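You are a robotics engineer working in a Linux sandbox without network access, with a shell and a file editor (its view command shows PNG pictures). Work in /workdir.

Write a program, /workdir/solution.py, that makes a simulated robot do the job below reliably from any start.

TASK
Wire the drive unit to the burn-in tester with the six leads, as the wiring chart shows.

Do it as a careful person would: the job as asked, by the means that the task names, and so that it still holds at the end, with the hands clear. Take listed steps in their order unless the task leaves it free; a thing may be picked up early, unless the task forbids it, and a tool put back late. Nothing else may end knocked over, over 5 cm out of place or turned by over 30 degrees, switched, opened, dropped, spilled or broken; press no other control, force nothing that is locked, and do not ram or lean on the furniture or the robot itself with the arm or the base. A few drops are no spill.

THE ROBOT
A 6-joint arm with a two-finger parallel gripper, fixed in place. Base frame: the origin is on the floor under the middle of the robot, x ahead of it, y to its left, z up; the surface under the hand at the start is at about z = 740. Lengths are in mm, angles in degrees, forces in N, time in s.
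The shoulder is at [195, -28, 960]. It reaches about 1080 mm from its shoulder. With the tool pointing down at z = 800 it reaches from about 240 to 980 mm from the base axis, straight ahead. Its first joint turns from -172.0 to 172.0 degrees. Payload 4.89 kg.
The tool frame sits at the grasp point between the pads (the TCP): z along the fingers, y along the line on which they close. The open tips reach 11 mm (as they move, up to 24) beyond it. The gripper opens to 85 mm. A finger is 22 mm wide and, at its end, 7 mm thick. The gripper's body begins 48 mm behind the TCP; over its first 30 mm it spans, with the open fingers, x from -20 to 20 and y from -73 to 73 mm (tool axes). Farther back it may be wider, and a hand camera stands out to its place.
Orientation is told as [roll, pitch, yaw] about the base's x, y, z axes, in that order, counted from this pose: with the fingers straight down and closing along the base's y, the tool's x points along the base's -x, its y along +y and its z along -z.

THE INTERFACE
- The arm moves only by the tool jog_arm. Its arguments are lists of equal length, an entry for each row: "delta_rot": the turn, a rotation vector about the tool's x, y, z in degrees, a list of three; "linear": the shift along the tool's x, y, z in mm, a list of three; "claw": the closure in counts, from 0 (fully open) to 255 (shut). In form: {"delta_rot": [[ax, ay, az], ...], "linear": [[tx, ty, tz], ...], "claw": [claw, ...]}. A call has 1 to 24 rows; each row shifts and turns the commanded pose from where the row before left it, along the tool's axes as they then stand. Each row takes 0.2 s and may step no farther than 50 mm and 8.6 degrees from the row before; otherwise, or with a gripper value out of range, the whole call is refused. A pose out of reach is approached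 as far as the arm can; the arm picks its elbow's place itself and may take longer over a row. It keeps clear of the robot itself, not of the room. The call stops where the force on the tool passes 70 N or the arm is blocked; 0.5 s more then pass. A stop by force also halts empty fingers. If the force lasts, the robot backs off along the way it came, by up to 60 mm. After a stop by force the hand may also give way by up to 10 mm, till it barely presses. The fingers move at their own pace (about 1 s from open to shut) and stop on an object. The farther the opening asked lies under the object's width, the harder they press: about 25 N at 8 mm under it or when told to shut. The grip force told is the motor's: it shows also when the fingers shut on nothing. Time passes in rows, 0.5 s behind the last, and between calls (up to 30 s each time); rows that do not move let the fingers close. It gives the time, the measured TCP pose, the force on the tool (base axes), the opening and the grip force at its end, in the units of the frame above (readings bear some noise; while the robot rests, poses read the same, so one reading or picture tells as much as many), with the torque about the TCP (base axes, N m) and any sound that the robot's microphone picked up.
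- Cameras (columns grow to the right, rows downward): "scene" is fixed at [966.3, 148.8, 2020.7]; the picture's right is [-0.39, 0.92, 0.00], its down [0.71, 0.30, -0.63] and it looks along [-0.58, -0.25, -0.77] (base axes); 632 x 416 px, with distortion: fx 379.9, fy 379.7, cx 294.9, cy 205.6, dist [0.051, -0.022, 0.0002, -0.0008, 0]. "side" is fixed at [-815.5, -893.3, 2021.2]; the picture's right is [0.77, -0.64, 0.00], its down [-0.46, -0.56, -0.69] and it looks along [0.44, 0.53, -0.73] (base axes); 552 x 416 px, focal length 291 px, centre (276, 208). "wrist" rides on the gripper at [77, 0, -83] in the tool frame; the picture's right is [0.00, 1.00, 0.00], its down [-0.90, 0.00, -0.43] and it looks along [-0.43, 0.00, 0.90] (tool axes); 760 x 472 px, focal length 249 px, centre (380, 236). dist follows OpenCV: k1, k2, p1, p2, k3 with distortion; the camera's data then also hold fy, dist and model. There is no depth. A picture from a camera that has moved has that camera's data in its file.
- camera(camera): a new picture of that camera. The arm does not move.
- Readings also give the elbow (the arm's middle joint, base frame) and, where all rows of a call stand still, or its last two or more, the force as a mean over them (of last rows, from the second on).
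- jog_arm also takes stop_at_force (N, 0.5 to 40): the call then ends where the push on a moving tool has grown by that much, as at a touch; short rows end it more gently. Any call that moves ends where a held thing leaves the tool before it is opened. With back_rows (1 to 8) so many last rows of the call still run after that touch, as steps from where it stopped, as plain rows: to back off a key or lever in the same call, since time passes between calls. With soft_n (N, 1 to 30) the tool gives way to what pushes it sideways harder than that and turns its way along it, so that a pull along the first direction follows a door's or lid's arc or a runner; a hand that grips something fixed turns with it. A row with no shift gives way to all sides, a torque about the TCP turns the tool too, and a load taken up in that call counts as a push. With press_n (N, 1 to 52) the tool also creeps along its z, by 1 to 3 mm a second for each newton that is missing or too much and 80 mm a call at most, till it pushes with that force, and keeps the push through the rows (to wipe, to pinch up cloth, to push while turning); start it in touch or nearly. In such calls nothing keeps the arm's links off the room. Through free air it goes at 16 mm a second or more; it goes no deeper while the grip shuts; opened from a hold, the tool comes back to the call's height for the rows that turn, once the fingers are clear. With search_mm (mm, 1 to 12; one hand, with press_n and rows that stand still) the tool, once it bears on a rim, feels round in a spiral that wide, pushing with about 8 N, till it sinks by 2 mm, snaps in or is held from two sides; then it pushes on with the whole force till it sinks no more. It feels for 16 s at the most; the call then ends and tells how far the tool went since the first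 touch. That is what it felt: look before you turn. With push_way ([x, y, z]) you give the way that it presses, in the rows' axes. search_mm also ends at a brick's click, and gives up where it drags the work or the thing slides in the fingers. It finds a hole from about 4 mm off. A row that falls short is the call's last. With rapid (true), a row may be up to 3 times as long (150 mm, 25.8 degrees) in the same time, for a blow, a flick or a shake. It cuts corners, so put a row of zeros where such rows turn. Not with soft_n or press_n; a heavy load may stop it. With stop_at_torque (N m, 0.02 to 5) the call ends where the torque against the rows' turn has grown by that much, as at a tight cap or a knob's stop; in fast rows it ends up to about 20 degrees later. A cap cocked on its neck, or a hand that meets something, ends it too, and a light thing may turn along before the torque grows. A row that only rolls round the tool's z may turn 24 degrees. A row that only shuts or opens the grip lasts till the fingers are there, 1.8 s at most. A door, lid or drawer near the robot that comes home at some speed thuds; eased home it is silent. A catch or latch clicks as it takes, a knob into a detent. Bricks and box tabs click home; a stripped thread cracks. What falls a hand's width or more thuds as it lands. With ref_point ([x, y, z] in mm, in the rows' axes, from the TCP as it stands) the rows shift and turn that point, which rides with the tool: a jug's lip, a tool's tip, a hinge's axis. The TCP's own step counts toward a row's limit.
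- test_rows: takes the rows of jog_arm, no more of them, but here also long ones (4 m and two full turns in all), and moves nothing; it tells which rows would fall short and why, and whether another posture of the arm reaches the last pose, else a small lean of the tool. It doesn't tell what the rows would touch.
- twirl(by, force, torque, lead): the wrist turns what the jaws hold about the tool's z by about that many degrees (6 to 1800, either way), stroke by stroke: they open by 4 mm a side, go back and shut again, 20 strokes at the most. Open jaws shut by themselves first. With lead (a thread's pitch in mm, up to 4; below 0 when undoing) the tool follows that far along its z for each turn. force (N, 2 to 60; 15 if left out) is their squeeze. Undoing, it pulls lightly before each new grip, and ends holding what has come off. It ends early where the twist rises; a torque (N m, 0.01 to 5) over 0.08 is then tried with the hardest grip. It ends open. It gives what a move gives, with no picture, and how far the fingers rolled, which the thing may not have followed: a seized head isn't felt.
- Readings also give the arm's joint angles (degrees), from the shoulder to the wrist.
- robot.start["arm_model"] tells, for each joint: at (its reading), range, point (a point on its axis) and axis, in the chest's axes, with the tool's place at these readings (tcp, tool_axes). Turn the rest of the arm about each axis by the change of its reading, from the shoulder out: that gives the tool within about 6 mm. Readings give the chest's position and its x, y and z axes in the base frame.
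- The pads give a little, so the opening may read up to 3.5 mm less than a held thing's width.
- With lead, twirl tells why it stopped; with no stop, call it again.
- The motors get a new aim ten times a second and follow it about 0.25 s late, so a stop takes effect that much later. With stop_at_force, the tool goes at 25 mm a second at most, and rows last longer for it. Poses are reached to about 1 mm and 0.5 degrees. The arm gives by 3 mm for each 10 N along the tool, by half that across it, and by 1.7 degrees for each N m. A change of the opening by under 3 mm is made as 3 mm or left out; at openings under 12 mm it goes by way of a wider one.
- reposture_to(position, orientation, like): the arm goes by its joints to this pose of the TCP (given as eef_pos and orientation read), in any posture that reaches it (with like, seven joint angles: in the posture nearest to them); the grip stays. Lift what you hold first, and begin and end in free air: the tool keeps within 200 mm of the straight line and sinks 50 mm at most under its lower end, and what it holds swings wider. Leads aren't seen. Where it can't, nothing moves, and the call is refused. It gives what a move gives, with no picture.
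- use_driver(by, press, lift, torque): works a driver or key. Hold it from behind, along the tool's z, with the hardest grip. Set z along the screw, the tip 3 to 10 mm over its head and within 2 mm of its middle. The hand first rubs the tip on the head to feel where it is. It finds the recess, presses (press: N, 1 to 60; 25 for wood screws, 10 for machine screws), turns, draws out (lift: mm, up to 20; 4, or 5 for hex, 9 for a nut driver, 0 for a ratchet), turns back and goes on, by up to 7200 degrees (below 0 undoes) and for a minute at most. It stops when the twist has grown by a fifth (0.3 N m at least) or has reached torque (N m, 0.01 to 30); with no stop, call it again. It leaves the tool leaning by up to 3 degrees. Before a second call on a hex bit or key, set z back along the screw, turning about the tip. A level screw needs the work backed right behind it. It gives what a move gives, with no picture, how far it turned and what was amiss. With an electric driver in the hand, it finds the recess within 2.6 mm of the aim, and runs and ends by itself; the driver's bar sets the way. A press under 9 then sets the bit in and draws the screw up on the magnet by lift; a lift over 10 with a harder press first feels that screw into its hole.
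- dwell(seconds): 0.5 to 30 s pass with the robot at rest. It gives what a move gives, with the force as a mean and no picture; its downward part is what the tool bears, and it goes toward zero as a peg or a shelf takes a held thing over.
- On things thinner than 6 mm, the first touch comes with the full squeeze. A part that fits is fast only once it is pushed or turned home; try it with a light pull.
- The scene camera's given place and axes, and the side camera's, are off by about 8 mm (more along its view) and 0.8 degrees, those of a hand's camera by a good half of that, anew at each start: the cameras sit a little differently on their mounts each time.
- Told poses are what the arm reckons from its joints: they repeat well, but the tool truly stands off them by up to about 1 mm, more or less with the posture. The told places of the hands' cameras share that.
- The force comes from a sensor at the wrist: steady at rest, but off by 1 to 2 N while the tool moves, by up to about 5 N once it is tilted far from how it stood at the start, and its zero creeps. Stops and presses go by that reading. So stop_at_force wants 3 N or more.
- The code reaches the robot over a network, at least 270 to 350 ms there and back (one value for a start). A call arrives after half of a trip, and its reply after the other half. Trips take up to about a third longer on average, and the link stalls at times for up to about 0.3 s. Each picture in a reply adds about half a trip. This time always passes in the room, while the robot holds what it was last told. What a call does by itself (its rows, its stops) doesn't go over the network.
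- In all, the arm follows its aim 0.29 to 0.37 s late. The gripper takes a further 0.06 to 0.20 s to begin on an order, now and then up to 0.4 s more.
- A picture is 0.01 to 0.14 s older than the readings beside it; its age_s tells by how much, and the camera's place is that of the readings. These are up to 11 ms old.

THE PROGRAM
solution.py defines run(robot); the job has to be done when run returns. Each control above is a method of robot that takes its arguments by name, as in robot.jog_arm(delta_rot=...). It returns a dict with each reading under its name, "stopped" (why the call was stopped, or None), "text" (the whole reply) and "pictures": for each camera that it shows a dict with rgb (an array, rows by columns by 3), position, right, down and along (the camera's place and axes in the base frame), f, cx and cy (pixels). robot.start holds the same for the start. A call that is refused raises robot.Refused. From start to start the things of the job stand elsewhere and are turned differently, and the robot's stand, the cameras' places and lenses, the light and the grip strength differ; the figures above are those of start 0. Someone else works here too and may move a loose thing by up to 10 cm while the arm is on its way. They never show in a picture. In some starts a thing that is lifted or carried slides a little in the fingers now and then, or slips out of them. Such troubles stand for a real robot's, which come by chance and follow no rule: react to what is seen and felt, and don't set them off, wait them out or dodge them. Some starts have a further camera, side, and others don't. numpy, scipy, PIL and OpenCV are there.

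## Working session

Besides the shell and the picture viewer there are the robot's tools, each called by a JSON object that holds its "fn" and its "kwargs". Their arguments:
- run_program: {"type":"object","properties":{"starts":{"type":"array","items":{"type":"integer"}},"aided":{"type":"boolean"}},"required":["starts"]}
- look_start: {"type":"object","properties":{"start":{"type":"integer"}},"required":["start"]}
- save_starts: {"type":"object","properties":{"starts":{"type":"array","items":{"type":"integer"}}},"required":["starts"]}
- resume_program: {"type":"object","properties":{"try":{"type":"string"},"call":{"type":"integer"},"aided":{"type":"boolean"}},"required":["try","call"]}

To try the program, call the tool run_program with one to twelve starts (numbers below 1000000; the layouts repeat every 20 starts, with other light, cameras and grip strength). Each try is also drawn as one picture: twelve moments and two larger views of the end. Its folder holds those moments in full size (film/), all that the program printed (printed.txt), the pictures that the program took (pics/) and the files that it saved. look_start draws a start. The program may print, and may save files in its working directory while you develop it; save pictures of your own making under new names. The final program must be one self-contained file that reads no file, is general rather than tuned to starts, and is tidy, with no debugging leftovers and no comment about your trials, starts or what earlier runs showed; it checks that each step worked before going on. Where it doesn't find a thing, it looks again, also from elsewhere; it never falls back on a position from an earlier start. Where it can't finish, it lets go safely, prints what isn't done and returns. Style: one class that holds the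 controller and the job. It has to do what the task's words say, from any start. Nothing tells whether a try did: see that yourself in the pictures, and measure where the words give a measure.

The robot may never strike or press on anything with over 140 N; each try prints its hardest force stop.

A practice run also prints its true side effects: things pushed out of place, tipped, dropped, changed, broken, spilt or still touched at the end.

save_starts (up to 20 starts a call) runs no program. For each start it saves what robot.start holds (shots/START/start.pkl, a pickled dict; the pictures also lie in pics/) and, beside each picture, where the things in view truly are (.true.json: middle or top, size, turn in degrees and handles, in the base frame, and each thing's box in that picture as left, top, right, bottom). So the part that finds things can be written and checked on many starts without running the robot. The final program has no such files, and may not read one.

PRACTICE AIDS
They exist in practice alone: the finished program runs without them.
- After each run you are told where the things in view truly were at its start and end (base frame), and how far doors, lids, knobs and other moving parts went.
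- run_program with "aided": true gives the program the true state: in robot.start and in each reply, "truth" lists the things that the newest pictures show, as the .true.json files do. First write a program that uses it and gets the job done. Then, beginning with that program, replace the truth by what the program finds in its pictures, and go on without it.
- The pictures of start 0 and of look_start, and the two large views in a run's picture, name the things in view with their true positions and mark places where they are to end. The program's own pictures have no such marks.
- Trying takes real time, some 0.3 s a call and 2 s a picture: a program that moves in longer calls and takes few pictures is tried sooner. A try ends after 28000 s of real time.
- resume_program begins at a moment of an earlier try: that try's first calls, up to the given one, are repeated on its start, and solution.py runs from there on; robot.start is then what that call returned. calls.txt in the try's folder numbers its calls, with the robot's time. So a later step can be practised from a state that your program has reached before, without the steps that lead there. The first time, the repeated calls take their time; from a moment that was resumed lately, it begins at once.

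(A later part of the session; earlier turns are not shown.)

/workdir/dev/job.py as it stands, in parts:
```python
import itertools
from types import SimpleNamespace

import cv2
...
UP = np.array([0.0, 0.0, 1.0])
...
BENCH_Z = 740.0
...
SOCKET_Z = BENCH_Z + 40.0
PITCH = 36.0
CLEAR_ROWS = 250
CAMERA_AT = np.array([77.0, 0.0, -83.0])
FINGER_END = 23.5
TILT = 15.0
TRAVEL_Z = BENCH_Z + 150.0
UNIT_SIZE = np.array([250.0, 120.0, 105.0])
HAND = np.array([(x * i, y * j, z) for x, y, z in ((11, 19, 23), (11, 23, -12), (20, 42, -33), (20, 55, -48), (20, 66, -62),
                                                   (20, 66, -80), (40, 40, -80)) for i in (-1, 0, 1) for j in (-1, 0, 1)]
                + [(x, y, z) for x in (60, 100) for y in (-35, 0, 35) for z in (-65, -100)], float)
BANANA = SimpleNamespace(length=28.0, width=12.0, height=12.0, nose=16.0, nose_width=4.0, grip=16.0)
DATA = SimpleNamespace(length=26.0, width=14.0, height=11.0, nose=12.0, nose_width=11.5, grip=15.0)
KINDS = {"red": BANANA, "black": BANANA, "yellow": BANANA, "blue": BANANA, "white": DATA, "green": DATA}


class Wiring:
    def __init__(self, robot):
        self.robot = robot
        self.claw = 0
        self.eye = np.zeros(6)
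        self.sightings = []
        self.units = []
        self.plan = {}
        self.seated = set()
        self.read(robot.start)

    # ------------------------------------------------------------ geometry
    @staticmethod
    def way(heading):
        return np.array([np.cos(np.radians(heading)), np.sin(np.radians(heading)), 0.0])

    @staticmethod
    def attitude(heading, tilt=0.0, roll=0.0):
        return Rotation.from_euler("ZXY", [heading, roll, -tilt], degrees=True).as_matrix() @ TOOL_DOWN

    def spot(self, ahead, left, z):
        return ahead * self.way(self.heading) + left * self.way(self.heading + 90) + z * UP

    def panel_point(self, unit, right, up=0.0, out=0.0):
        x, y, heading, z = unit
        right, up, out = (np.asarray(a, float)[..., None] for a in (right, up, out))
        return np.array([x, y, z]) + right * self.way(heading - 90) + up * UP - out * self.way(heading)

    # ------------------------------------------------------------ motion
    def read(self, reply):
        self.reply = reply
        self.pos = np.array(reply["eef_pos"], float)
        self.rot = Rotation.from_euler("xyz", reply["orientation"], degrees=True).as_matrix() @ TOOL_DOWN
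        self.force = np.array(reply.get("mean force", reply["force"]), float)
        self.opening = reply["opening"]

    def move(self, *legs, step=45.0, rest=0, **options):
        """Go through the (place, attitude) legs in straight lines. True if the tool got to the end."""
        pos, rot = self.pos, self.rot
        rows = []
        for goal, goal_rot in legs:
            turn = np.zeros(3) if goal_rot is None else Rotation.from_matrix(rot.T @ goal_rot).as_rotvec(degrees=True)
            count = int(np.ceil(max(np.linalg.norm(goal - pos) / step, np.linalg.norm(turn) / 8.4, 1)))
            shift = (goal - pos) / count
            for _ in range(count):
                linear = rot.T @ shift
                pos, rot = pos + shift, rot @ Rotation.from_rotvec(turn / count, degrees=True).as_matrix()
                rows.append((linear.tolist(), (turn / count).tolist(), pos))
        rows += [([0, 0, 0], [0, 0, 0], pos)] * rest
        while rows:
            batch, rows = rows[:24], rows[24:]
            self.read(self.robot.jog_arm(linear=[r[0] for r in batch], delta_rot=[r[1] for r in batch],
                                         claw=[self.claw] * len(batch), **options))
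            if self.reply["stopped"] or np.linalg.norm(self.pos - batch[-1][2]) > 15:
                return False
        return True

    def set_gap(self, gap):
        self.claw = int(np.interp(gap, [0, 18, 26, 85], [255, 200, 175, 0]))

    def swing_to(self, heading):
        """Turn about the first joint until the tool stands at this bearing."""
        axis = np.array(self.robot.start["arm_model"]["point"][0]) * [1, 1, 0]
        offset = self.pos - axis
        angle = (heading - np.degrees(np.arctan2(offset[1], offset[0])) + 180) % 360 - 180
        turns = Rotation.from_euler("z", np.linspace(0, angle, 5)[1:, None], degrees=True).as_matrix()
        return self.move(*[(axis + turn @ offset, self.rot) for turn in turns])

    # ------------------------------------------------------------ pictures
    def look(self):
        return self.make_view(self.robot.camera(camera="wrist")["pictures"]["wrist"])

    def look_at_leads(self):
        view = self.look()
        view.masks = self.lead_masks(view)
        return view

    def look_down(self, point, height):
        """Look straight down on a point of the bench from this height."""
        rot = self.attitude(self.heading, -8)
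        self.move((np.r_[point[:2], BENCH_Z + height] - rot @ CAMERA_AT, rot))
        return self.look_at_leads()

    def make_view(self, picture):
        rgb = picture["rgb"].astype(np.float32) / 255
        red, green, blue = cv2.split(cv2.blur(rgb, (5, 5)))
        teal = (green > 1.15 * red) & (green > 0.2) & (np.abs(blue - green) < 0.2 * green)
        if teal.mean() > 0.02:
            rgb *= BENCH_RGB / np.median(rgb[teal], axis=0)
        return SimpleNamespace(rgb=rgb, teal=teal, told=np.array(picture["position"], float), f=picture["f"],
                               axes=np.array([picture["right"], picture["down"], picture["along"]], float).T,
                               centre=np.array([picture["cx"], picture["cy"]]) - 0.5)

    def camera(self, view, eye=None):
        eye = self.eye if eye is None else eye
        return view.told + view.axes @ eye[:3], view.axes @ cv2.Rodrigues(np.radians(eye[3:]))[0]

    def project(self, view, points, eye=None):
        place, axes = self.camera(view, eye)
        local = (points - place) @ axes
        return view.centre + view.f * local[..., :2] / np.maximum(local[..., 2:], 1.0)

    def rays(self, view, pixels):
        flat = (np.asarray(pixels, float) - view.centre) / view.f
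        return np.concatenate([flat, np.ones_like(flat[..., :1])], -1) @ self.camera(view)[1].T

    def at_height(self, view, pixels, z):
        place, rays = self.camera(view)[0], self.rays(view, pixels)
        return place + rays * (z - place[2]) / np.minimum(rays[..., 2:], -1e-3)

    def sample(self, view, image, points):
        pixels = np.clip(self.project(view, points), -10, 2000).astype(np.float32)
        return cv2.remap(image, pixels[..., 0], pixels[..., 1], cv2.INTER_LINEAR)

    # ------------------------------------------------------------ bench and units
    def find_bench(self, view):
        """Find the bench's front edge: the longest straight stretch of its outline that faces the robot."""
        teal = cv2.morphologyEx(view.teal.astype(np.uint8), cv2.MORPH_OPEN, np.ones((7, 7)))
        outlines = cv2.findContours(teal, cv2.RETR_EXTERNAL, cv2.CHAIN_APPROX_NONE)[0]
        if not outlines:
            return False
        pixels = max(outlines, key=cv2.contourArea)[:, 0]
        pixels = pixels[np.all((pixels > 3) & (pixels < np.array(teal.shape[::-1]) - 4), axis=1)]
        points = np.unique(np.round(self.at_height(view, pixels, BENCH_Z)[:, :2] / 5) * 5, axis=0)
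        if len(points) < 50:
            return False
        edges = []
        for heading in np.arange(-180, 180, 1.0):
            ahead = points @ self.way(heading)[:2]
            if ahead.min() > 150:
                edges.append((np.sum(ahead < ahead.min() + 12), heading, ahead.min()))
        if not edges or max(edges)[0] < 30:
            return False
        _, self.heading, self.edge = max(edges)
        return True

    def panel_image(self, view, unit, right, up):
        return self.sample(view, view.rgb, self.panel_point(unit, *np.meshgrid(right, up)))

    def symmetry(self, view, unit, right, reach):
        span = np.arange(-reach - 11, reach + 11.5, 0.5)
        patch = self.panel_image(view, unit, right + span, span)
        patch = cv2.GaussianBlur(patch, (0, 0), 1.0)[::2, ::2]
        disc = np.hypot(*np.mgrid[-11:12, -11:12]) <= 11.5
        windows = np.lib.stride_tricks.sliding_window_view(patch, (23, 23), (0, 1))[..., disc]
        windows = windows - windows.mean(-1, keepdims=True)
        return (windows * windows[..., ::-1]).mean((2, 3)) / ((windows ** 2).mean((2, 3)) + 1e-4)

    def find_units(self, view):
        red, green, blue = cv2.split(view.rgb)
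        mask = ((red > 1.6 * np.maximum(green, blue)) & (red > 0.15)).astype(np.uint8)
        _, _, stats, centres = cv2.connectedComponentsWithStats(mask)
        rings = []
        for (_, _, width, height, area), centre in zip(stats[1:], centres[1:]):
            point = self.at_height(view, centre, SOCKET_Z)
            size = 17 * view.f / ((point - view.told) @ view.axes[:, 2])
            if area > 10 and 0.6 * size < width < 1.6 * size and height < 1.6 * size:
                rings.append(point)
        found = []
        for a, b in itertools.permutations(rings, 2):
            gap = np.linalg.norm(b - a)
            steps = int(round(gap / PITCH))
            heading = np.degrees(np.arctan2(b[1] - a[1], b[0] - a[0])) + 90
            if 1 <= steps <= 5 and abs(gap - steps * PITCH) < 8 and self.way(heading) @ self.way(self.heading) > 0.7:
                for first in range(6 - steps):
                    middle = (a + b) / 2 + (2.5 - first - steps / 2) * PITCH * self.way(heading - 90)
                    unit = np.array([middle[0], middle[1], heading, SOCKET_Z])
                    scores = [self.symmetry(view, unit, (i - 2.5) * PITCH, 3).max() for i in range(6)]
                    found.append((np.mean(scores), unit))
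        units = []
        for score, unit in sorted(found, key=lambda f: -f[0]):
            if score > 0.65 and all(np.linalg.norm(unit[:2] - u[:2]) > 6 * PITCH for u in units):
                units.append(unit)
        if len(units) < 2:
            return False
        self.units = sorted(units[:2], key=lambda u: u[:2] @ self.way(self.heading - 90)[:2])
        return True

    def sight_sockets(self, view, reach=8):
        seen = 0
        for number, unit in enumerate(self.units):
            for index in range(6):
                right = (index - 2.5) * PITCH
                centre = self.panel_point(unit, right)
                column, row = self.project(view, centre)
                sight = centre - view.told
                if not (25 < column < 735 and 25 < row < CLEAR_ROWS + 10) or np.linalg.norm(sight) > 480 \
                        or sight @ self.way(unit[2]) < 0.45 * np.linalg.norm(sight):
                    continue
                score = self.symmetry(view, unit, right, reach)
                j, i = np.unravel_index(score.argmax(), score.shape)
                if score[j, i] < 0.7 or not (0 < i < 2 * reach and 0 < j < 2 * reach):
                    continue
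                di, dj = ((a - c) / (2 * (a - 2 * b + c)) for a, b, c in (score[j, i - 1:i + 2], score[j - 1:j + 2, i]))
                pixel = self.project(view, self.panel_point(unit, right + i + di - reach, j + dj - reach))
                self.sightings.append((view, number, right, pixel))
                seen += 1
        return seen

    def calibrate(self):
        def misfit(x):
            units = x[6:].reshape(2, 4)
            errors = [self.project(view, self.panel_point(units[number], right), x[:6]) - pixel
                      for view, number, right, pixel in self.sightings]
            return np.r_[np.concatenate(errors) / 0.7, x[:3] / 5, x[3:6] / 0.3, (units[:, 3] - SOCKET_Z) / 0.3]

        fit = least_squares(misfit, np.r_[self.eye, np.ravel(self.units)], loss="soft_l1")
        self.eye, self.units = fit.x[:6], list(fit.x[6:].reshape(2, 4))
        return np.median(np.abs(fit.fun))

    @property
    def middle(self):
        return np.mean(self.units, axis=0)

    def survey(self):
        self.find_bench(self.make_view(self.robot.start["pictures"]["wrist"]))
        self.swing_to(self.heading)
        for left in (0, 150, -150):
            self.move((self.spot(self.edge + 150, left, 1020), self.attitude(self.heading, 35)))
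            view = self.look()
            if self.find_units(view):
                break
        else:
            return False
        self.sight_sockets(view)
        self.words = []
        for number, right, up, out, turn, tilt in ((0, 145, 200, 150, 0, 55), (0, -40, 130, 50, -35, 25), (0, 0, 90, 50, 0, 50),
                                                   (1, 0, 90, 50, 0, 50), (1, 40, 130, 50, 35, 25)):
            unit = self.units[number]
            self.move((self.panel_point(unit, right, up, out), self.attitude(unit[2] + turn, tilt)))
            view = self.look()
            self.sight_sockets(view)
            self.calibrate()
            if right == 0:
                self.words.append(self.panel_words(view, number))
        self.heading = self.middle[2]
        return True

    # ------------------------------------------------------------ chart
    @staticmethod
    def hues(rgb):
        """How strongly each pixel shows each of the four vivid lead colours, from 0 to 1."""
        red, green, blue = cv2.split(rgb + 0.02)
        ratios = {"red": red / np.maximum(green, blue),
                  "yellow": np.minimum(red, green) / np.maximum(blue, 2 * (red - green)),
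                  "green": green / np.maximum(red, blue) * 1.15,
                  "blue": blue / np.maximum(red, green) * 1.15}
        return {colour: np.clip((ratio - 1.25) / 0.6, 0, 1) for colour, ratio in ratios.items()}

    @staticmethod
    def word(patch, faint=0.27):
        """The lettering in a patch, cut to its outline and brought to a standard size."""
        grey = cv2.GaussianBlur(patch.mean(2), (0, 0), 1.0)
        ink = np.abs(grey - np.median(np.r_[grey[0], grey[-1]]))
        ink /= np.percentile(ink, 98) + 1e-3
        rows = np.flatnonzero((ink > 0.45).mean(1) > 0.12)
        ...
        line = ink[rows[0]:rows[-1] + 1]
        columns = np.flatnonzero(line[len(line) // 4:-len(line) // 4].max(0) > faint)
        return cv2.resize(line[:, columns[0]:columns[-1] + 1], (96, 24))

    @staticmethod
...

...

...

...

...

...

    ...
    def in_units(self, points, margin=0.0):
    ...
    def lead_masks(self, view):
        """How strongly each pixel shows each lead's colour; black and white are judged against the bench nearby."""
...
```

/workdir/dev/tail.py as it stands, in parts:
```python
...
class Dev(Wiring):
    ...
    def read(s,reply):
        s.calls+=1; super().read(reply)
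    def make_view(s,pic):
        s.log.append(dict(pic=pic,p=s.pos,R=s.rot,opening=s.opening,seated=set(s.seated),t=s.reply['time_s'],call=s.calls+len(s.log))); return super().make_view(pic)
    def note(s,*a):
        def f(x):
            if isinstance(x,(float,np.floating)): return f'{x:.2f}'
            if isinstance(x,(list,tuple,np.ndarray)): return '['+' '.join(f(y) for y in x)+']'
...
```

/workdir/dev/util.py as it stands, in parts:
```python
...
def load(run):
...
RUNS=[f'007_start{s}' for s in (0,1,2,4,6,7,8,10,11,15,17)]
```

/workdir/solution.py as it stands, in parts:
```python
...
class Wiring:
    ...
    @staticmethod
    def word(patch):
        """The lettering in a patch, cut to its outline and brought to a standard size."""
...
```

```bash
cd /workdir/dev && python - <<'E'
s=open('job.py').read()
s=s.replace("def word(patch, faint=0.27):","def word(patch):").replace("> faint)","> 0.3)")
s=s.replace("FINGER_END = 23.5\nTILT = 15.0\nTRAVEL_Z = BENCH_Z + 150.0\n","FINGER_END = 22.5\nTILT = 8.0\nTRAVEL_Z = BENCH_Z + 145.0\nLEAD_LENGTH = 510.0\n")
s=s.replace("grip=16.0","grip=19.0").replace("grip=15.0","grip=18.5")
s=s.replace('''        return np.array([np.cos(np.radians(heading)), np.sin(np.radians(heading)), 0.0])
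''','''        angle = np.radians(heading)
        return np.stack([np.cos(angle), np.sin(angle), np.zeros_like(angle)], -1)

    def bearing(self, vector):
        """The heading of a vector, within half a turn of the way that the units face."""
        return (np.degrees(np.arctan2(vector[..., 1], vector[..., 0])) - self.heading + 180) % 360 - 180 + self.heading
''')
s=s.replace('''    def sample(self, view, image, points):
        pixels = np.clip(self.project(view, points), -10, 2000).astype(np.float32)
        return cv2.remap(image, pixels[..., 0], pixels[..., 1], cv2.INTER_LINEAR)
''','''    def sample(self, view, image, points, outside=0.0):
        pixels = np.clip(self.project(view, points), -10, 2000).astype(np.float32)
        return cv2.remap(image, pixels[..., 0], pixels[..., 1], cv2.INTER_LINEAR, borderValue=outside)
''')
s=s.replace('''        self.opening = reply["opening"]
''','''        self.opening = reply["opening"]
        self.snapped |= "snap" in reply["text"]
''')
s=s.replace("        self.plan = {}\n","        self.plan = {}\n        self.snapped = False\n")
s=s.replace('''            if self.reply["stopped"] or np.linalg.norm(self.pos - batch[-1][2]) > 15:
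''','''            if self.reply["stopped"] or np.linalg.norm(self.pos - batch[-1][2]) > 15:
                if not options: self.note("STOP", self.reply["stopped"], self.pos - batch[-1][2], self.force)
''')
a=s.index("    @staticmethod\n    def outline")
s=s[:a]+'''    @staticmethod
    def outline(colour, step):
        """Weights on a grid round a plug (ahead of its shoulder, to its left): for it inside, against it outside."""
        kind = KINDS[colour]
        ahead, left = np.meshgrid(np.arange(-50, 18, step) + step / 2, np.abs(np.arange(-11, 11, step) + step / 2))
        half = np.interp(ahead, [-kind.length - 14, -kind.length - 0.1, -kind.length, 0, 0.1],
                         [2, 3.5, kind.width / 2, kind.width / 2, 0])
        weight = np.where(left < half, np.where(left < 2.5, 0.6, 1.0), -0.6 * ((left < half + 4.5) | (ahead > 0)))
        nose = (ahead > 0) & (ahead < kind.nose) & (left < kind.nose_width / 2)
        weight[nose] = {"white": 0.5, "black": 0.0}.get(colour, -0.6)
        return (weight / weight[weight > 0].sum()).astype(np.float32)

    def fit_plug(self, view, plug, reach, turns, step):
        """The best match of a plug's outline near the given pose. A plug's point is the middle of its shoulder."""
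        kernel, count = self.outline(plug.colour, step), round(reach / step)
        along, across = np.meshgrid((np.arange(-count, kernel.shape[1] + count) + 0.5) * step - 50,
                                    (np.arange(-count, kernel.shape[0] + count) + 0.5) * step - 11)
        fits = []
        for heading in plug.heading + np.asarray(turns, float):
            forward, sideways = self.way(heading), self.way(heading + 90)
            origin = plug.point + 14 * (forward - self.way(plug.heading))
            patch = self.sample(view, view.masks[plug.colour], origin + along[..., None] * forward + across[..., None] * sideways)
            _, score, _, (i, j) = cv2.minMaxLoc(cv2.matchTemplate(patch, kernel, cv2.TM_CCORR))
            fits.append(Plug(plug.colour, origin + step * ((i - count) * forward + (j - count) * sideways),
                             self.bearing(forward), score))
        return max(fits, key=lambda fit: fit.score)

    def along(self, plug, ahead):
        return plug.point + np.asarray(ahead, float)[..., None] * self.way(plug.heading)

    def open_sockets(self, colour):
        return [number for number in (0, 1) if (colour, number) not in self.seated]

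    def socket(self, colour, number, out=0.0):
        return self.panel_point(self.units[number], (self.plan[colour][number] - 2.5) * PITCH, 0, out)

    def find_plugs(self, view, colour):
        """The plugs of this colour that lie on the bench, best match first."""
        right, out = np.meshgrid(np.arange(-600.0, 600, 2), np.arange(-150.0, 380, 2))
        points = self.panel_point(self.middle, right, BENCH_Z + KINDS[colour].height / 2 - SOCKET_Z, out)
        sight = self.camera(view)[0] - points
        sight /= sight[..., 2:]
        hidden = self.project(view, points)[..., 1] > CLEAR_ROWS + 25
        for height in (0, 25, 50, 75, 98):
            hidden |= self.in_units(points + sight * height, 2)
        for number in {0, 1} - set(self.open_sockets(colour)):
            for gap in (5, 15, 25, 35):
                hidden |= np.linalg.norm(points + sight * (SOCKET_Z - points[..., 2:]) - self.socket(colour, number, gap), axis=2) < 10
        mask = self.sample(view, view.masks[colour], points) * ~hidden
        blobs = cv2.GaussianBlur(mask, (0, 0), 2.5) - cv2.GaussianBlur(mask, (0, 0), 8)
        fits = []
        for _ in range(8):
            _, peak, _, (i, j) = cv2.minMaxLoc(blobs)
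            if peak < 0.15:
                break
            cv2.circle(blobs, (i, j), 10, 0, -1)
            rough = self.fit_plug(view, Plug(colour, points[j, i] + 14 * self.way(0.0), 0.0, 0), 10, range(0, 360, 10), 1.0)
            fit = self.fit_plug(view, rough, 3, range(-8, 9), 0.5)
            if not hidden.flat[np.linalg.norm(points - self.along(fit, -14), axis=2).argmin()]:
                fits.append(fit)
        plugs = []
        for fit in sorted(fits, key=lambda fit: -fit.score):
            apart = [np.linalg.norm(self.along(fit, -14) - self.along(other, np.arange(-28, 8, 4)), axis=1).min() for other in plugs]
            if fit.score > 0.3 and min(apart, default=99) > 9:
                plugs.append(fit)
        return plugs[:len(self.open_sockets(colour))]

    def trace(self, view, plug, count):
        """Points 6 mm apart along a plug and its cable, from the shoulder on."""
        others = np.max([mask for colour, mask in view.masks.items() if colour != plug.colour], 0)
        ridge = cv2.GaussianBlur(np.maximum(view.masks[plug.colour], 0.25 * others), (0, 0), 1.2)
        chain, heading = list(self.along(plug, -np.arange(0, 42, 6))), plug.heading + 180
        turns = np.arange(-39, 40, 3.0)
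        while len(chain) < count:
            probes = chain[-1] - 2 * UP + np.arange(4, 20, 2)[:, None, None] * self.way(heading + turns)
            evidence = self.sample(view, ridge, probes).mean(0)
            best = np.argmax(evidence * (1 - np.abs(turns) / 200))
            if evidence[best] < 0.15:
                break
            heading += turns[best]
            chain.append(chain[-1] + 6 * self.way(heading))
        return np.array(chain)

    def obstacles(self, view, plug, chain):
        """A picture of all that is not bare bench, but for this plug and this stretch of its cable."""
        own = np.zeros(view.rgb.shape[:2], np.uint8)
        scale = view.f / ((plug.point - view.told) @ view.axes[:, 2])
        body = self.along(plug, [KINDS[plug.colour].nose - 6, -KINDS[plug.colour].length])
        for points, width in ((body, KINDS[plug.colour].width + 6), (chain, 11)):
            cv2.polylines(own, [np.round(self.project(view, points) * 8).astype(np.int32)], False, 1, round(width * scale), shift=3)
        taken = np.zeros(own.shape, np.float32)
        for colour, mask in view.masks.items():
            taken[(mask > 0.55) & ((own == 0) | (colour not in (plug.colour, "black", "white")))] = 1
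        return taken

    def clutter(self, view, taken, grips, headings, length, width):
        """The area of obstacles in rectangles round these grip points."""
        ahead, left = (a.ravel() for a in np.meshgrid(np.arange(-length / 2, length / 2 + 1, 2), np.arange(-width / 2, width / 2 + 1, 2)))
        headings = np.reshape(headings, (-1, 1))
        points = np.reshape(grips, (-1, 1, 3)) + ahead[:, None] * self.way(headings) + left[:, None] * self.way(headings + 90)
        return 4 * self.sample(view, taken, points, 1.0).sum(1)

    def grasp_pose(self, grip, heading, floor=BENCH_Z):
        """The tool's pose with the fingers' ends round this point, their lowest corner at this height."""
        rot = self.attitude(heading, TILT)
        return np.r_[grip[:2], floor + 11 * np.sin(np.radians(TILT))] - FINGER_END * rot[:, 2], rot

    def hand_fits(self, grip, heading):
        """Whether the wrist can turn so far and the nearly shut hand stays clear of the units."""
        pos, rot = self.grasp_pose(grip, heading)
        return abs(heading - self.heading) < 125 and not self.in_units(pos + HAND @ rot.T, 3).any()

    def crowding(self, view, plug):
        """The area of what is in the fingers' way at this plug."""
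        kind = KINDS[plug.colour]
        grip = self.along(plug, -kind.grip)
        if not self.hand_fits(grip, plug.heading):
            return 1000.0
        return self.clutter(view, self.obstacles(view, plug, self.trace(view, plug, 10)), grip, plug.heading, 24, kind.width + 24)[0]

    def good_place(self, view, taken, grips, headings):
        """How poor each of these places is for a plug to lie in."""
        out = (self.middle[:2] - grips[:, :2]) @ self.way(self.heading)[:2]
        room = grips @ self.way(self.heading) - self.edge
        return sum(self.clutter(view, taken, grips, headings, 26 + extra, 38 + extra) / (20 + 5 * extra) for extra in (0, 14, 28)) \\
            + np.maximum(90 - out, 0) / 4 + np.maximum(90 - room, 0) / 4 + np.maximum(np.abs(headings - self.heading) - 60, 0) / 15

    def slack(self, colour, points, used):
        """How much cable is left over between these points and the lead's seated plug, if it has one."""
        spans = [np.linalg.norm(points - self.socket(colour, number, 42), axis=-1)
                 for number in (0, 1) if (colour, number) in self.seated]
        return LEAD_LENGTH - 42 - used - (spans[0] if spans else np.zeros(len(points)))

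    # ------------------------------------------------------------ handling
    def rise(self):
        self.move((self.pos + 30 * UP - 4 * self.rot[:, 2], None), (np.r_[self.pos[:2] - 15 * self.way(self.heading)[:2], TRAVEL_Z], None))

    def grip(self, gap):
        self.set_gap(gap)
        self.move(rest=2)

    def let_go(self):
        self.grip(max(self.opening + 6, 15))
        self.rise()

    def holds(self, colour):
        return -2.0 < self.opening - KINDS[colour].width < 1.5

    def touch_down(self, pos, rot):
        """Lower the fingers until they feel the bench. Gives how far over it they were stopped."""
        self.move((pos + 4 * UP, rot), step=11)
        self.move((self.pos - 9 * UP, None), step=1, stop_at_force=3.5)
        self.note("down", self.pos - pos, self.force)
        return self.pos[2] - pos[2]

    def pick(self, plug):
        """Take a plug by its body. Gives where its tip then is in the camera's frame, or None."""
        kind = KINDS[plug.colour]
        self.set_gap(kind.width + 8)
        pos, rot = self.grasp_pose(self.along(plug, -kind.grip), plug.heading)
        if not self.move((np.r_[pos[:2], TRAVEL_Z], rot), (pos + 25 * UP, rot)):
            return None
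        view = self.look_at_leads()
        seen = self.fit_plug(view, plug, 7, range(-6, 7), 0.5)
        left = (self.along(seen, -kind.grip) - view.told) @ view.axes[:, 0]
        ahead = (seen.point - plug.point) @ self.way(plug.heading)
        self.note("pre", seen.score, ahead, left, seen.heading - plug.heading)
        if seen.score < 0.6 * plug.score or abs(left) > 4 or not -1.5 < ahead < 6.8:
            return None
        if self.touch_down(np.r_[self.pos[:2], pos[2]] + left * view.axes[:, 0], rot) > 2.5:
            return None
        self.grip(0)
        view = self.look_at_leads()
        self.note("grip", self.opening, self.force)
        if not self.holds(plug.colour):
            return None
        return (self.along(plug, kind.nose) - view.told) @ view.axes * [0, 1, 1]

    def carry(self, plug, tip_goal, tip, back):
        """Carry the held plug, low and clear of the panels, until its tip is at the goal and points at them."""
        inward, rot = self.way(self.heading), self.attitude(self.heading, TILT)
        start = self.pos - back * self.way(plug.heading) + 6 * UP
        lifted = np.r_[start[:2], self.pos[2] + 56]
        out = (self.middle[:2] - start[:2]) @ inward[:2]
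        return self.move((start, None), (lifted, None), (lifted - max(85 - out, 0) * inward, None), (tip_goal - rot @ tip, rot), step=28)

    def lay_down(self, colour):
        """Put the held plug down on a free spot of the bench."""
        right, out = (a.ravel() for a in np.meshgrid(np.arange(-400.0, 400, 12), np.arange(90.0, 240, 12)))
        spots = self.panel_point(self.middle, right, BENCH_Z + 6 - SOCKET_Z, out)
        taken = np.max([mask > 0.55 for mask in self.overview.masks.values()], 0).astype(np.float32)
        cost = self.good_place(self.overview, taken, spots, np.full(len(spots), self.heading)) \\
            + np.linalg.norm(spots - self.pos, axis=1) / 100 + np.maximum(40 - self.slack(colour, spots, 42), 0)
        pos, rot = self.grasp_pose(spots[cost.argmin()], self.heading)
        away = self.pos - 22 * self.way(self.heading)
        height = pos[2] + 56
        self.note("lay down", colour, pos, cost.min())
        self.move((away, None), (np.r_[away[:2], height], None), (np.r_[pos[:2], height], rot), (pos + 15 * UP, rot), step=28)
        self.move((self.pos - 17 * UP, None), step=2, stop_at_force=3.5)

    def push_home(self, colour, number, gap):
        """Grip a plug anew that stands this far out of its socket, and push it home."""
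        kind, inward = KINDS[colour], self.way(self.units[number][2])
        pos, rot = self.grasp_pose(self.socket(colour, number, gap + kind.grip), self.units[number][2], SOCKET_Z - 9)
        self.grip(kind.width + 7)
        self.move((np.r_[pos[:2], max(self.pos[2], pos[2])], rot), (pos, rot), step=20)
        self.grip(0)
        if not self.holds(colour):
            return False
        self.move((self.pos + (gap + 16) * inward, None), step=2, stop_at_force=30)
        self.note("home", gap, (self.pos - pos) @ inward, self.snapped, self.opening)
        return self.snapped or abs((self.pos - pos) @ inward - gap) < 2.5

    def plug_in(self, view, plug, number):
        """Take the plug and seat it in its socket of this unit. True if it went home."""
        colour, kind = plug.colour, KINDS[plug.colour]
        taken = self.obstacles(view, plug, self.trace(view, plug, 10))
        nose_covered = self.clutter(view, taken, self.along(plug, kind.nose / 2 - 2), plug.heading, kind.nose + 4, 26)[0] > 20
        tip = self.pick(plug)
        if tip is None:
            return False
        socket, inward = self.socket(colour, number), self.way(self.units[number][2])
        rot = self.attitude(self.units[number][2], TILT)
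        in_tool = self.rot.T @ (self.along(plug, kind.nose) - self.pos) * [1, 0, 1]
        arrived = self.carry(plug, socket - 65 * inward + 22 * UP, in_tool, 24 * nose_covered)
        view = self.look_at_leads()
        self.note("stage", self.opening, self.force, nose_covered)
        if self.opening < 3:
            return False
        if not (arrived and self.holds(colour)):
            self.lay_down(colour)
            return False
        front = socket - rot @ in_tool - 7 * inward
        self.move((front - 3 * inward + 18 * UP, rot), (front, rot), step=20)
        view = self.look()
        touch = self.pos + socket - (view.told + view.axes @ tip)
        self.note("front", self.opening, self.force, touch - front - 7 * inward)
        self.snapped = False
        self.move((touch - 5 * inward, None), step=3)
        self.move((self.pos + (kind.nose + 18) * inward, None), step=2, stop_at_force=20)
        self.note("push", (self.pos - touch) @ inward, self.snapped, self.opening, self.force)
        if self.holds(colour) and not self.snapped and (self.pos - touch) @ inward < 4:
            self.move(rest=4, press_n=20, search_mm=7, push_way=(self.rot.T @ inward).tolist())
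            self.note("search", (self.pos - touch) @ inward, self.snapped, self.opening, self.pos - touch)
        depth = (self.pos - touch) @ inward
        if self.snapped and depth > kind.nose - 4:
            return True
        if depth >= 4:
            return self.push_home(colour, number, max(kind.nose - depth, 0))
        if self.opening > 3:
            self.lay_down(colour)
        return False

    def plan_draw(self, view, plug):
        """Choose where to pinch a plug's cable and where to pull it to, so that the plug trails to a free spot."""
        chain = self.trace(view, plug, 36)
        taken = self.obstacles(view, plug, chain)
        ways = self.way(np.arange(0, 360, 15.0))
        options = []
        for index in range(8, len(chain) - 2, 2):
            pinch, heading = chain[index], self.bearing(chain[index - 2] - chain[index + 2])
            turned = 0 if abs(heading - self.heading) < 110 else -np.sign(heading - self.heading) * 180
            shown = self.sample(view, view.masks[plug.colour], chain[None, index - 1:index + 2] - 2 * UP).min()
            if shown < 0.3 or not self.hand_fits(pinch, heading + turned):
                continue
            base = index / 12 + self.clutter(view, taken, pinch, heading, 26, 32)[0] / 8
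            joints = chain[np.round(np.linspace(index, 2, 1 + round((index - 2) / 4))).astype(int)]
            links = np.linalg.norm(np.diff(joints, axis=0), axis=1)
            rope = np.repeat(joints[:, None], len(ways), 1)
            for distance in range(10, 200, 10):
                rope[0] += 10 * ways
                for k, link in enumerate(links):
                    vector = rope[k + 1] - rope[k]
                    rope[k + 1] = rope[k] + vector * link / np.linalg.norm(vector, axis=1, keepdims=True)
                headings = self.bearing(rope[-1] - rope[-2])
                turn = (self.bearing(rope[1] - rope[0]) - self.bearing(joints[1] - joints[0]) + 180) % 360 - 180
                out = (self.middle[:2] - rope[0][:, :2]) @ self.way(self.heading)[:2]
                cost = base + distance / 60 + self.good_place(view, taken, rope[-1] - 7 * self.way(headings), headings) \\
                    + np.maximum(30 - self.slack(plug.colour, rope[0], 6 * index), 0) + np.maximum(90 - out, 0) \\
                    + np.maximum(self.edge + 20 - rope[0] @ self.way(self.heading), 0) \\
                    + 100 * (ways @ (joints[1] - joints[0]) > 0) + 100 * (np.linalg.norm(rope[-1] - joints[-1], axis=1) < 20) \\
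                    + 100 * (np.abs(heading + turned + turn - self.heading) > 125)
                best = cost.argmin()
                options.append((cost[best], pinch, heading + turned, rope[0][best].copy(), heading + turned + turn[best], rope[-1][best].copy()))
        return min(options, key=lambda option: option[0], default=None)

    def draw_out(self, plug):
        """Pull a plug that the fingers cannot get at into the open by its cable."""
        view = self.look_down(self.along(plug, -60) - 30 * self.way(self.heading), 310)
        plug = self.fit_plug(view, plug, 4, range(-6, 7, 2), 0.5)
        plan = self.plan_draw(view, plug)
        self.note("draw", plug, plan)
        if plan is None or plan[0] > 100:
            return False
        _, pinch, heading, end, end_heading, _ = plan
        self.set_gap(15)
        pos, rot = self.grasp_pose(pinch, heading)
        if not self.move((np.r_[pos[:2], TRAVEL_Z], rot), (pos + 45 * UP, rot)):
            return False
        self.look()
        self.touch_down(pos, rot)
        self.grip(0)
        self.note("pinch", self.opening)
        if 1 < self.opening < 6.5:
            pos, rot = self.grasp_pose(end, end_heading)
            self.move((self.pos + 12 * UP, None), (pos + 14 * UP, rot), (pos + 4 * UP, rot), step=5, stop_at_force=9)
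            self.note("drawn", self.pos - pos, self.opening)
            self.look()
        self.let_go()
        return True

    # ------------------------------------------------------------ the job
    def threat(self, colour, plug):
        """How likely this lead, once wired, is to lie over that plug."""
        left, right = (self.socket(colour, number, 45) for number in (0, 1))
        sag = np.sqrt(max((LEAD_LENGTH - 90) ** 2 - np.sum((right - left) ** 2), 0)) / 2
        apex = (left + right) / 2 - sag * self.way(self.heading)
        line = np.r_[np.linspace(self.socket(colour, 0), left, 5), np.linspace(left, apex, 25),
                     np.linspace(apex, right, 25), np.linspace(right, self.socket(colour, 1), 5)]
        return np.exp(-(np.linalg.norm((line - self.along(plug, -19))[:, :2], axis=1).min() / 35) ** 2)

    def choose(self, view, plugs):
        """The next plug and its unit. A lead that is begun is finished; else one is begun that will cover few plugs."""
        for colour, pair in plugs.items():
            if len(pair) == 1 == len(self.open_sockets(colour)):
                return pair[0], self.open_sockets(colour)[0]
        fresh = {colour: pair for colour, pair in plugs.items() if len(pair) == 2}
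        if not fresh:
            return next(((pair[0], self.open_sockets(colour)[0]) for colour, pair in plugs.items() if pair), None)
        clear = {(a, b, k): 1 - self.threat(a, fresh[b][k]) for a in fresh for b in fresh for k in (0, 1)}
        crowded = {colour: sum(self.crowding(view, plug) > 30 for plug in pair) for colour, pair in fresh.items()}

        def trouble(order):
            covered = sum(1 - np.prod([clear[a, b, k] for a in order[:i]]) for i, b in enumerate(order) for k in (0, 1))
            spans = sum(i * (self.plan[colour][1] - self.plan[colour][0]) for i, colour in enumerate(order))
            return covered + 0.8 * crowded[order[0]] - 0.02 * spans

        order = min(itertools.permutations(fresh), key=trouble)
        colour = order[0]
        self.note("order", order, trouble(order), crowded)
        facing = sum(self.way(plug.heading) for plug in fresh[colour]) + 0.5 * self.way(self.heading)
        pair = sorted(fresh[colour], key=lambda plug: np.cross(plug.point, facing)[2])
        number = max((0, 1), key=lambda n: np.linalg.norm(self.socket(colour, n) - pair[1 - n].point))
        return pair[number], number

    def step(self):
        """Look over the bench and bring one plug a step nearer to its socket."""
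        self.set_gap(85)
        self.overview = self.look_down(self.panel_point(self.middle, 0, 0, 150), 345)
        plugs = {colour: self.find_plugs(self.overview, colour) for colour in self.plan if self.open_sockets(colour)}
        choice = self.choose(self.overview, plugs)
        if choice is None:
            return False
        plug, number = choice
        view = self.look_down(plug.point, 225)
        near = [seen for seen in self.find_plugs(view, plug.colour) if np.linalg.norm(seen.point - plug.point) < 25]
        self.note("plug", plug, number, near)
        if not near:
            return True
        plug = min(near, key=lambda seen: np.linalg.norm(seen.point - plug.point))
        self.note("crowding", self.crowding(view, plug))
        if self.crowding(view, plug) > 20:
            self.draw_out(plug)
            return True
        if self.plug_in(view, plug, number):
            self.seated.add((plug.colour, number))
        self.let_go()
        return True

    def wire(self):
        for _ in range(26):
            if len(self.seated) == 12 or not self.step():
                break
        self.set_gap(85)
        for unit in self.units:
            self.look_down(self.panel_point(unit, 0, 0, 5), 235)
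        self.look_down(self.panel_point(self.middle, 0, 0, 150), 345)
'''
s=s.replace("from types import SimpleNamespace\n","from collections import namedtuple\nfrom types import SimpleNamespace\n")
s=s.replace('"green": DATA}\n','"green": DATA}\nPlug = namedtuple("Plug", "colour point heading score")\n')
open('job.py','w').write(s)
t=open('tail.py').read()
t=t.replace("opening=s.opening,","opening=s.opening,truth=s.last_truth,")
t=t.replace("s.calls+=1; super().read(reply)","s.calls+=1; super().read(reply)\n    last_truth=None\n    def look(s):\n        r=s.robot.camera(camera='wrist'); s.last_truth=r.get('truth'); return s.make_view(r['pictures']['wrist'])")
t=t.replace("f'{x:.2f}'","f'{x:.2f}' if abs(x)<5 else f'{x:.1f}'")
open('tail.py','w').write(t)
E
cat > t3.py <<'E'
from util import *
J.Wiring.note=lambda s,*a: print('   ',*a)
for r in RUNS:
    w,D=load(r); s=int(r.split('start')[1])
    w.plan={'red': (0, 1), 'yellow': (3, 5), 'green': (5, 3), 'blue': (4, 2), 'black': (1, 0), 'white': (2, 4)}
    w.edge=w.middle[:2]@w.way(w.heading)[:2]-350
    v=w.make_view(D['log'][7]['pic'])
    t=time.time()
    v.masks=w.lead_masks(v)
    P={c:w.find_plugs(v,c) for c in J.KINDS}
    print(s,' '.join(f'{p.colour[:3]} {p.score:.2f}/{w.crowding(v,p):.0f}' for c in P for p in P[c]))
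    p,n=w.choose(v,P); print('    ',p.colour,n,round(time.time()-t,1))
E
python t3.py
```

```text
0 red 0.86/97 red 0.85/0 bla 0.70/0 bla 0.70/0 yel 0.85/0 yel 0.82/0 blu 0.82/0 blu 0.80/0 whi 0.84/0 whi 0.79/141 gre 0.83/0 gre 0.80/0
    order ('blue', 'green', 'yellow', 'black', 'red', 'white') 2.8993885332788727 {'red': np.int64(1), 'black': np.int64(0), 'yellow': np.int64(0), 'blue': np.int64(0), 'white': np.int64(1), 'green': np.int64(0)}
     blue 0 1.8
1 red 0.85/0 red 0.84/0 bla 0.71/0 bla 0.70/0 yel 0.85/0 yel 0.82/0 blu 0.83/0 blu 0.82/0 whi 0.80/0 whi 0.77/0 gre 0.82/0 gre 0.81/0
    order ('blue', 'green', 'yellow', 'red', 'black', 'white') 2.6323593365239693 {'red': np.int64(0), 'black': np.int64(0), 'yellow': np.int64(0), 'blue': np.int64(0), 'white': np.int64(0), 'green': np.int64(0)}
     blue 0 1.8
2 red 0.88/0 red 0.87/0 bla 0.72/0 bla 0.68/0 yel 0.84/0 yel 0.82/117 blu 0.84/0 blu 0.83/0 whi 0.86/0 whi 0.84/0 gre 0.82/0 gre 0.80/0
    order ('blue', 'green', 'white', 'yellow', 'black', 'red') 3.2235102924592884 {'red': np.int64(0), 'black': np.int64(0), 'yellow': np.int64(1), 'blue': np.int64(0), 'white': np.int64(0), 'green': np.int64(0)}
     blue 0 1.8
4 red 0.84/0 red 0.84/0 bla 0.71/0 bla 0.66/0 yel 0.85/0 yel 0.83/0 blu 0.82/0 blu 0.80/0 whi 0.81/0 whi 0.80/0 gre 0.80/0 gre 0.80/0
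    order ('green', 'blue', 'yellow', 'black', 'red', 'white') 2.3695707152904113 {'red': np.int64(0), 'black': np.int64(0), 'yellow': np.int64(0), 'blue': np.int64(0), 'white': np.int64(0), 'green': np.int64(0)}
     green 1 1.9
6 red 0.86/0 red 0.86/0 bla 0.77/0 bla 0.75/2 yel 0.83/0 yel 0.77/0 blu 0.85/0 blu 0.83/0 whi 0.74/0 whi 0.66/0 gre 0.83/0 gre 0.80/0
    order ('green', 'blue', 'yellow', 'black', 'red', 'white') 2.137380260479201 {'red': np.int64(0), 'black': np.int64(0), 'yellow': np.int64(0), 'blue': np.int64(0), 'white': np.int64(0), 'green': np.int64(0)}
     green 1 1.9
7 red 0.84/0 red 0.82/0 bla 0.69/0 bla 0.64/0 yel 0.83/0 yel 0.82/0 blu 0.82/0 blu 0.81/0 whi 0.81/0 whi 0.80/0 gre 0.81/0 gre 0.80/0
    order ('green', 'blue', 'yellow', 'black', 'red', 'white') 2.097276741284829 {'red': np.int64(0), 'black': np.int64(0), 'yellow': np.int64(0), 'blue': np.int64(0), 'white': np.int64(0), 'green': np.int64(0)}
     green 1 1.8
8 red 0.86/0 red 0.86/0 bla 0.74/0 bla 0.67/1000 yel 0.85/0 yel 0.85/0 blu 0.86/0 blu 0.86/0 whi 0.85/0 whi 0.84/0 gre 0.83/0 gre 0.82/0
    order ('red', 'green', 'yellow', 'blue', 'black', 'white') 2.2331862416807637 {'red': np.int64(0), 'black': np.int64(1), 'yellow': np.int64(0), 'blue': np.int64(0), 'white': np.int64(0), 'green': np.int64(0)}
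     red 0 1.8
10 red 0.86/75 red 0.86/0 bla 0.69/0 bla 0.68/0 yel 0.83/0 yel 0.79/0 blu 0.82/0 blu 0.80/0 whi 0.83/0 whi 0.83/0 gre 0.81/0 gre 0.79/0
    order ('blue', 'green', 'yellow', 'black', 'red', 'white') 2.3234463250172004 {'red': np.int64(1), 'black': np.int64(0), 'yellow': np.int64(0), 'blue': np.int64(0), 'white': np.int64(0), 'green': np.int64(0)}
     blue 0 1.8
11 red 0.84/0 red 0.79/0 bla 0.71/0 bla 0.70/0 yel 0.85/0 yel 0.85/0 blu 0.85/0 blu 0.84/0 whi 0.87/0 whi 0.84/0 gre 0.83/3 gre 0.79/93
    order ('red', 'blue', 'green', 'yellow', 'black', 'white') 2.965703807860459 {'red': np.int64(0), 'black': np.int64(0), 'yellow': np.int64(0), 'blue': np.int64(0), 'white': np.int64(0), 'green': np.int64(1)}
     red 0 1.8
15 red 0.85/70 red 0.81/0 bla 0.76/0 bla 0.69/0 yel 0.83/0 yel 0.78/0 blu 0.79/0 blu 0.77/0 whi 0.84/0 whi 0.81/0 gre 0.80/0 gre 0.78/0
    order ('green', 'blue', 'yellow', 'black', 'red', 'white') 2.459991585689254 {'red': np.int64(1), 'black': np.int64(0), 'yellow': np.int64(0), 'blue': np.int64(0), 'white': np.int64(0), 'green': np.int64(0)}
     green 1 1.8
17 red 0.84/1000 red 0.83/0 bla 0.67/0 bla 0.64/0 yel 0.85/0 yel 0.82/0 blu 0.84/0 blu 0.84/0 whi 0.84/0 whi 0.83/0 gre 0.82/0 gre 0.79/0
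    order ('green', 'blue', 'yellow', 'red', 'black', 'white') 2.2468841132460065 {'red': np.int64(1), 'black': np.int64(0), 'yellow': np.int64(0), 'blue': np.int64(0), 'white': np.int64(0), 'green': np.int64(0)}
     green 1 1.8
```

```bash
cd /workdir/dev && cat job.py tail.py > ../solution.py
```

```text
(no output)
```

{"fn": "run_program", "kwargs": {"starts": [1,12,0,8], "aided": true}}

```text
start 1: the program ran to its end; ended at 572 s after 348 calls; force stops 0; side effects: none; picture: runs/010_start1/film.png
truly, at the start (base frame, mm): red test lead middle [432.0, -470.0, 742.0]; red test plug middle [559.0, -529.0, 746.0], turned -124.0 degrees; red test plug middle [534.0, -565.0, 746.0], turned -124.0 degrees; black test lead middle [714.0, -221.0, 742.0]; black test plug middle [763.0, -351.0, 746.0], turned -169.0 degrees; black test plug middle [719.0, -360.0, 746.0], turned -169.0 degrees; white test lead middle [225.0, -753.0, 742.0]; white test plug middle [363.0, -752.0, 745.0], turned -99.0 degrees; white test plug middle [356.0, -795.0, 745.0], turned -99.0 degrees; yellow test lead middle [550.0, -333.0, 742.0]; yellow test plug middle [678.0, -388.0, 746.0], turned -122.0 degrees; yellow test plug middle [655.0, -425.0, 746.0], turned -122.0 degrees; blue test lead middle [326.0, -556.0, 742.0]; blue test plug middle [453.0, -614.0, 746.0], turned -124.0 degrees; blue test plug middle [428.0, -651.0, 746.0], turned -124.0 degrees; green test lead middle [489.0, -400.0, 742.0]
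truly, at the end (base frame, mm): red test lead middle [555.0, -469.0, 760.0]; red test plug middle [749.0, -417.0, 780.0], turned -135.0 degrees; red test plug middle [518.0, -647.0, 780.0], turned -135.0 degrees; black test lead middle [448.0, -476.0, 752.0]; black test plug middle [581.0, -437.0, 746.0], turned -89.0 degrees; black test plug middle [543.0, -621.0, 780.0], turned -135.0 degrees; white test lead middle [509.0, -538.0, 767.0]; white test plug middle [697.0, -467.0, 780.0], turned -135.0 degrees; white test plug middle [441.0, -723.0, 780.0], turned -135.0 degrees; yellow test lead middle [480.0, -556.0, 768.0]; yellow test plug middle [672.0, -493.0, 780.0], turned -135.0 degrees; yellow test plug middle [417.0, -749.0, 780.0], turned -135.0 degrees; blue test lead middle [493.0, -499.0, 754.0]; blue test plug middle [647.0, -518.0, 780.0], turned -135.0 degrees; blue test plug middle [493.0, -672.0, 780.0], turned -135.0 degrees; green test lead middle [487.0, -530.0, 751.0]
11 seated

start 12: the program ran to its end; ended at 706 s after 381 calls; force stops 0; side effects: none; picture: runs/010_start12/film.png
truly, at the start (base frame, mm): red test lead middle [286.0, -366.0, 744.0]; red test plug middle [337.0, -504.0, 746.0], turned -172.0 degrees; red test plug middle [275.0, -500.0, 746.0], turned -168.0 degrees; black test lead middle [475.0, -150.0, 742.0]; black test plug middle [557.0, -264.0, 746.0], turned -153.0 degrees; black test plug middle [518.0, -283.0, 746.0], turned -153.0 degrees; white test lead middle [106.0, -579.0, 743.0]; white test plug middle [165.0, -705.0, 745.0], turned -163.0 degrees; white test plug middle [122.0, -715.0, 745.0], turned -164.0 degrees; yellow test lead middle [386.0, -237.0, 742.0];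 yellow test plug middle [484.0, -336.0, 746.0], turned -144.0 degrees; yellow test plug middle [449.0, -362.0, 746.0], turned -144.0 degrees; blue test lead middle [62.0, -500.0, 743.0]; blue test plug middle [200.0, -517.0, 746.0], turned -113.0 degrees; blue test plug middle [189.0, -559.0, 746.0], turned -103.0 degrees; green test lead middle [243.0, -364.0, 743.0]
truly, at the end (base frame, mm): red test lead middle [387.0, -436.0, 765.0]; red test plug middle [572.0, -381.0, 780.0], turned -134.0 degrees; red test plug middle [341.0, -612.0, 780.0], turned -135.0 degrees; black test lead middle [367.0, -424.0, 758.0]; black test plug middle [546.0, -407.0, 780.0], turned -135.0 degrees; black test plug middle [367.0, -586.0, 780.0], turned -135.0 degrees; white test lead middle [335.0, -495.0, 764.0]; white test plug middle [520.0, -431.0, 780.0], turned -134.0 degrees; white test plug middle [264.0, -687.0, 780.0], turned -136.0 degrees; yellow test lead middle [303.0, -520.0, 768.0]; yellow test plug middle [495.0, -458.0, 780.0], turned -135.0 degrees; yellow test plug middle [240.0, -713.0, 780.0], turned -135.0 degrees; blue test lead middle [322.0, -502.0, 765.0]; blue test plug middle [316.0, -637.0, 780.0], turned -135.0 degrees; blue test plug middle [470.0, -483.0, 780.0], turned -135.0 degrees; green test lead middle [338.0, -483.0, 758.0]
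12 seated

start 0: the program ran to its end; ended at 490 s after 290 calls; force stops 0; side effects: none; picture: runs/010_start0/film.png
truly, at the start (base frame, mm): red test lead middle [351.0, -459.0, 742.0]; red test plug middle [469.0, -533.0, 746.0], turned -131.0 degrees; red test plug middle [440.0, -566.0, 746.0], turned -131.0 degrees; black test lead middle [634.0, -235.0, 742.0]; black test plug middle [691.0, -362.0, 746.0], turned -165.0 degrees; black test plug middle [649.0, -373.0, 746.0], turned -165.0 degrees; white test lead middle [165.0, -614.0, 742.0]; white test plug middle [293.0, -667.0, 745.0], turned -121.0 degrees; white test plug middle [270.0, -704.0, 745.0], turned -121.0 degrees; yellow test lead middle [522.0, -341.0, 742.0]; yellow test plug middle [614.0, -446.0, 746.0], turned -148.0 degrees; yellow test plug middle [576.0, -470.0, 746.0], turned -148.0 degrees; blue test lead middle [273.0, -618.0, 742.0]; blue test plug middle [406.0, -656.0, 746.0], turned -110.0 degrees; blue test plug middle [391.0, -697.0, 746.0], turned -110.0 degrees; green test lead middle [427.0, -460.0, 742.0]
truly, at the end (base frame, mm): red test lead middle [520.0, -414.0, 751.0]; red test plug middle [713.0, -452.0, 780.0], turned -135.0 degrees; red test plug middle [410.0, -577.0, 746.0], turned 176.0 degrees; black test lead middle [513.0, -483.0, 761.0]; black test plug middle [688.0, -477.0, 780.0], turned -135.0 degrees; black test plug middle [508.0, -657.0, 780.0], turned -135.0 degrees; white test lead middle [165.0, -614.0, 742.0]; white test plug middle [293.0, -667.0, 745.0], turned -121.0 degrees; white test plug middle [270.0, -704.0, 745.0], turned -121.0 degrees; yellow test lead middle [445.0, -592.0, 767.0]; yellow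 test plug middle [637.0, -528.0, 780.0], turned -135.0 degrees; yellow test plug middle [381.0, -784.0, 780.0], turned -135.0 degrees; blue test lead middle [462.0, -529.0, 761.0]; blue test plug middle [611.0, -553.0, 780.0], turned -135.0 degrees; blue test plug middle [457.0, -708.0, 780.0], turned -135.0 degrees; green test lead middle [436.0, -564.0, 760.0]
9 seated

start 8: the program ran to its end; ended at 509 s after 295 calls; force stops 0; side effects: none; picture: runs/010_start8/film.png
truly, at the start (base frame, mm): red test lead middle [442.0, -392.0, 743.0]; red test plug middle [523.0, -501.0, 746.0], turned -148.0 degrees; red test plug middle [491.0, -525.0, 746.0], turned -152.0 degrees; black test lead middle [775.0, -247.0, 742.0]; black test plug middle [904.0, -299.0, 746.0], turned -121.0 degrees; black test plug middle [881.0, -337.0, 746.0], turned -121.0 degrees; white test lead middle [286.0, -558.0, 742.0]; white test plug middle [401.0, -635.0, 745.0], turned -133.0 degrees; white test plug middle [371.0, -667.0, 745.0], turned -133.0 degrees; yellow test lead middle [535.0, -344.0, 743.0]; yellow test plug middle [671.0, -388.0, 746.0], turned -115.0 degrees; yellow test plug middle [645.0, -424.0, 746.0], turned -118.0 degrees; blue test lead middle [350.0, -378.0, 742.0]; blue test plug middle [416.0, -501.0, 746.0], turned -160.0 degrees; blue test plug middle [375.0, -516.0, 746.0], turned -160.0 degrees; green test lead middle [490.0, -374.0, 743.0]
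truly, at the end (base frame, mm): red test lead middle [593.0, -428.0, 758.0]; red test plug middle [784.0, -381.0, 780.0], turned -134.0 degrees; red test plug middle [554.0, -612.0, 780.0], turned -135.0 degrees; black test lead middle [601.0, -439.0, 768.0]; black test plug middle [759.0, -407.0, 780.0], turned -135.0 degrees; black test plug middle [579.0, -586.0, 780.0], turned -135.0 degrees; white test lead middle [543.0, -498.0, 769.0]; white test plug middle [733.0, -431.0, 780.0], turned -135.0 degrees; white test plug middle [477.0, -687.0, 780.0], turned -135.0 degrees; yellow test lead middle [518.0, -519.0, 763.0]; yellow test plug middle [708.0, -458.0, 780.0], turned -135.0 degrees; yellow test plug middle [452.0, -713.0, 780.0], turned -135.0 degrees; blue test lead middle [512.0, -486.0, 759.0]; blue test plug middle [682.0, -483.0, 780.0], turned -135.0 degrees; blue test plug middle [528.0, -637.0, 780.0], turned -135.0 degrees; green test lead middle [500.0, -492.0, 756.0]
12 seated
```

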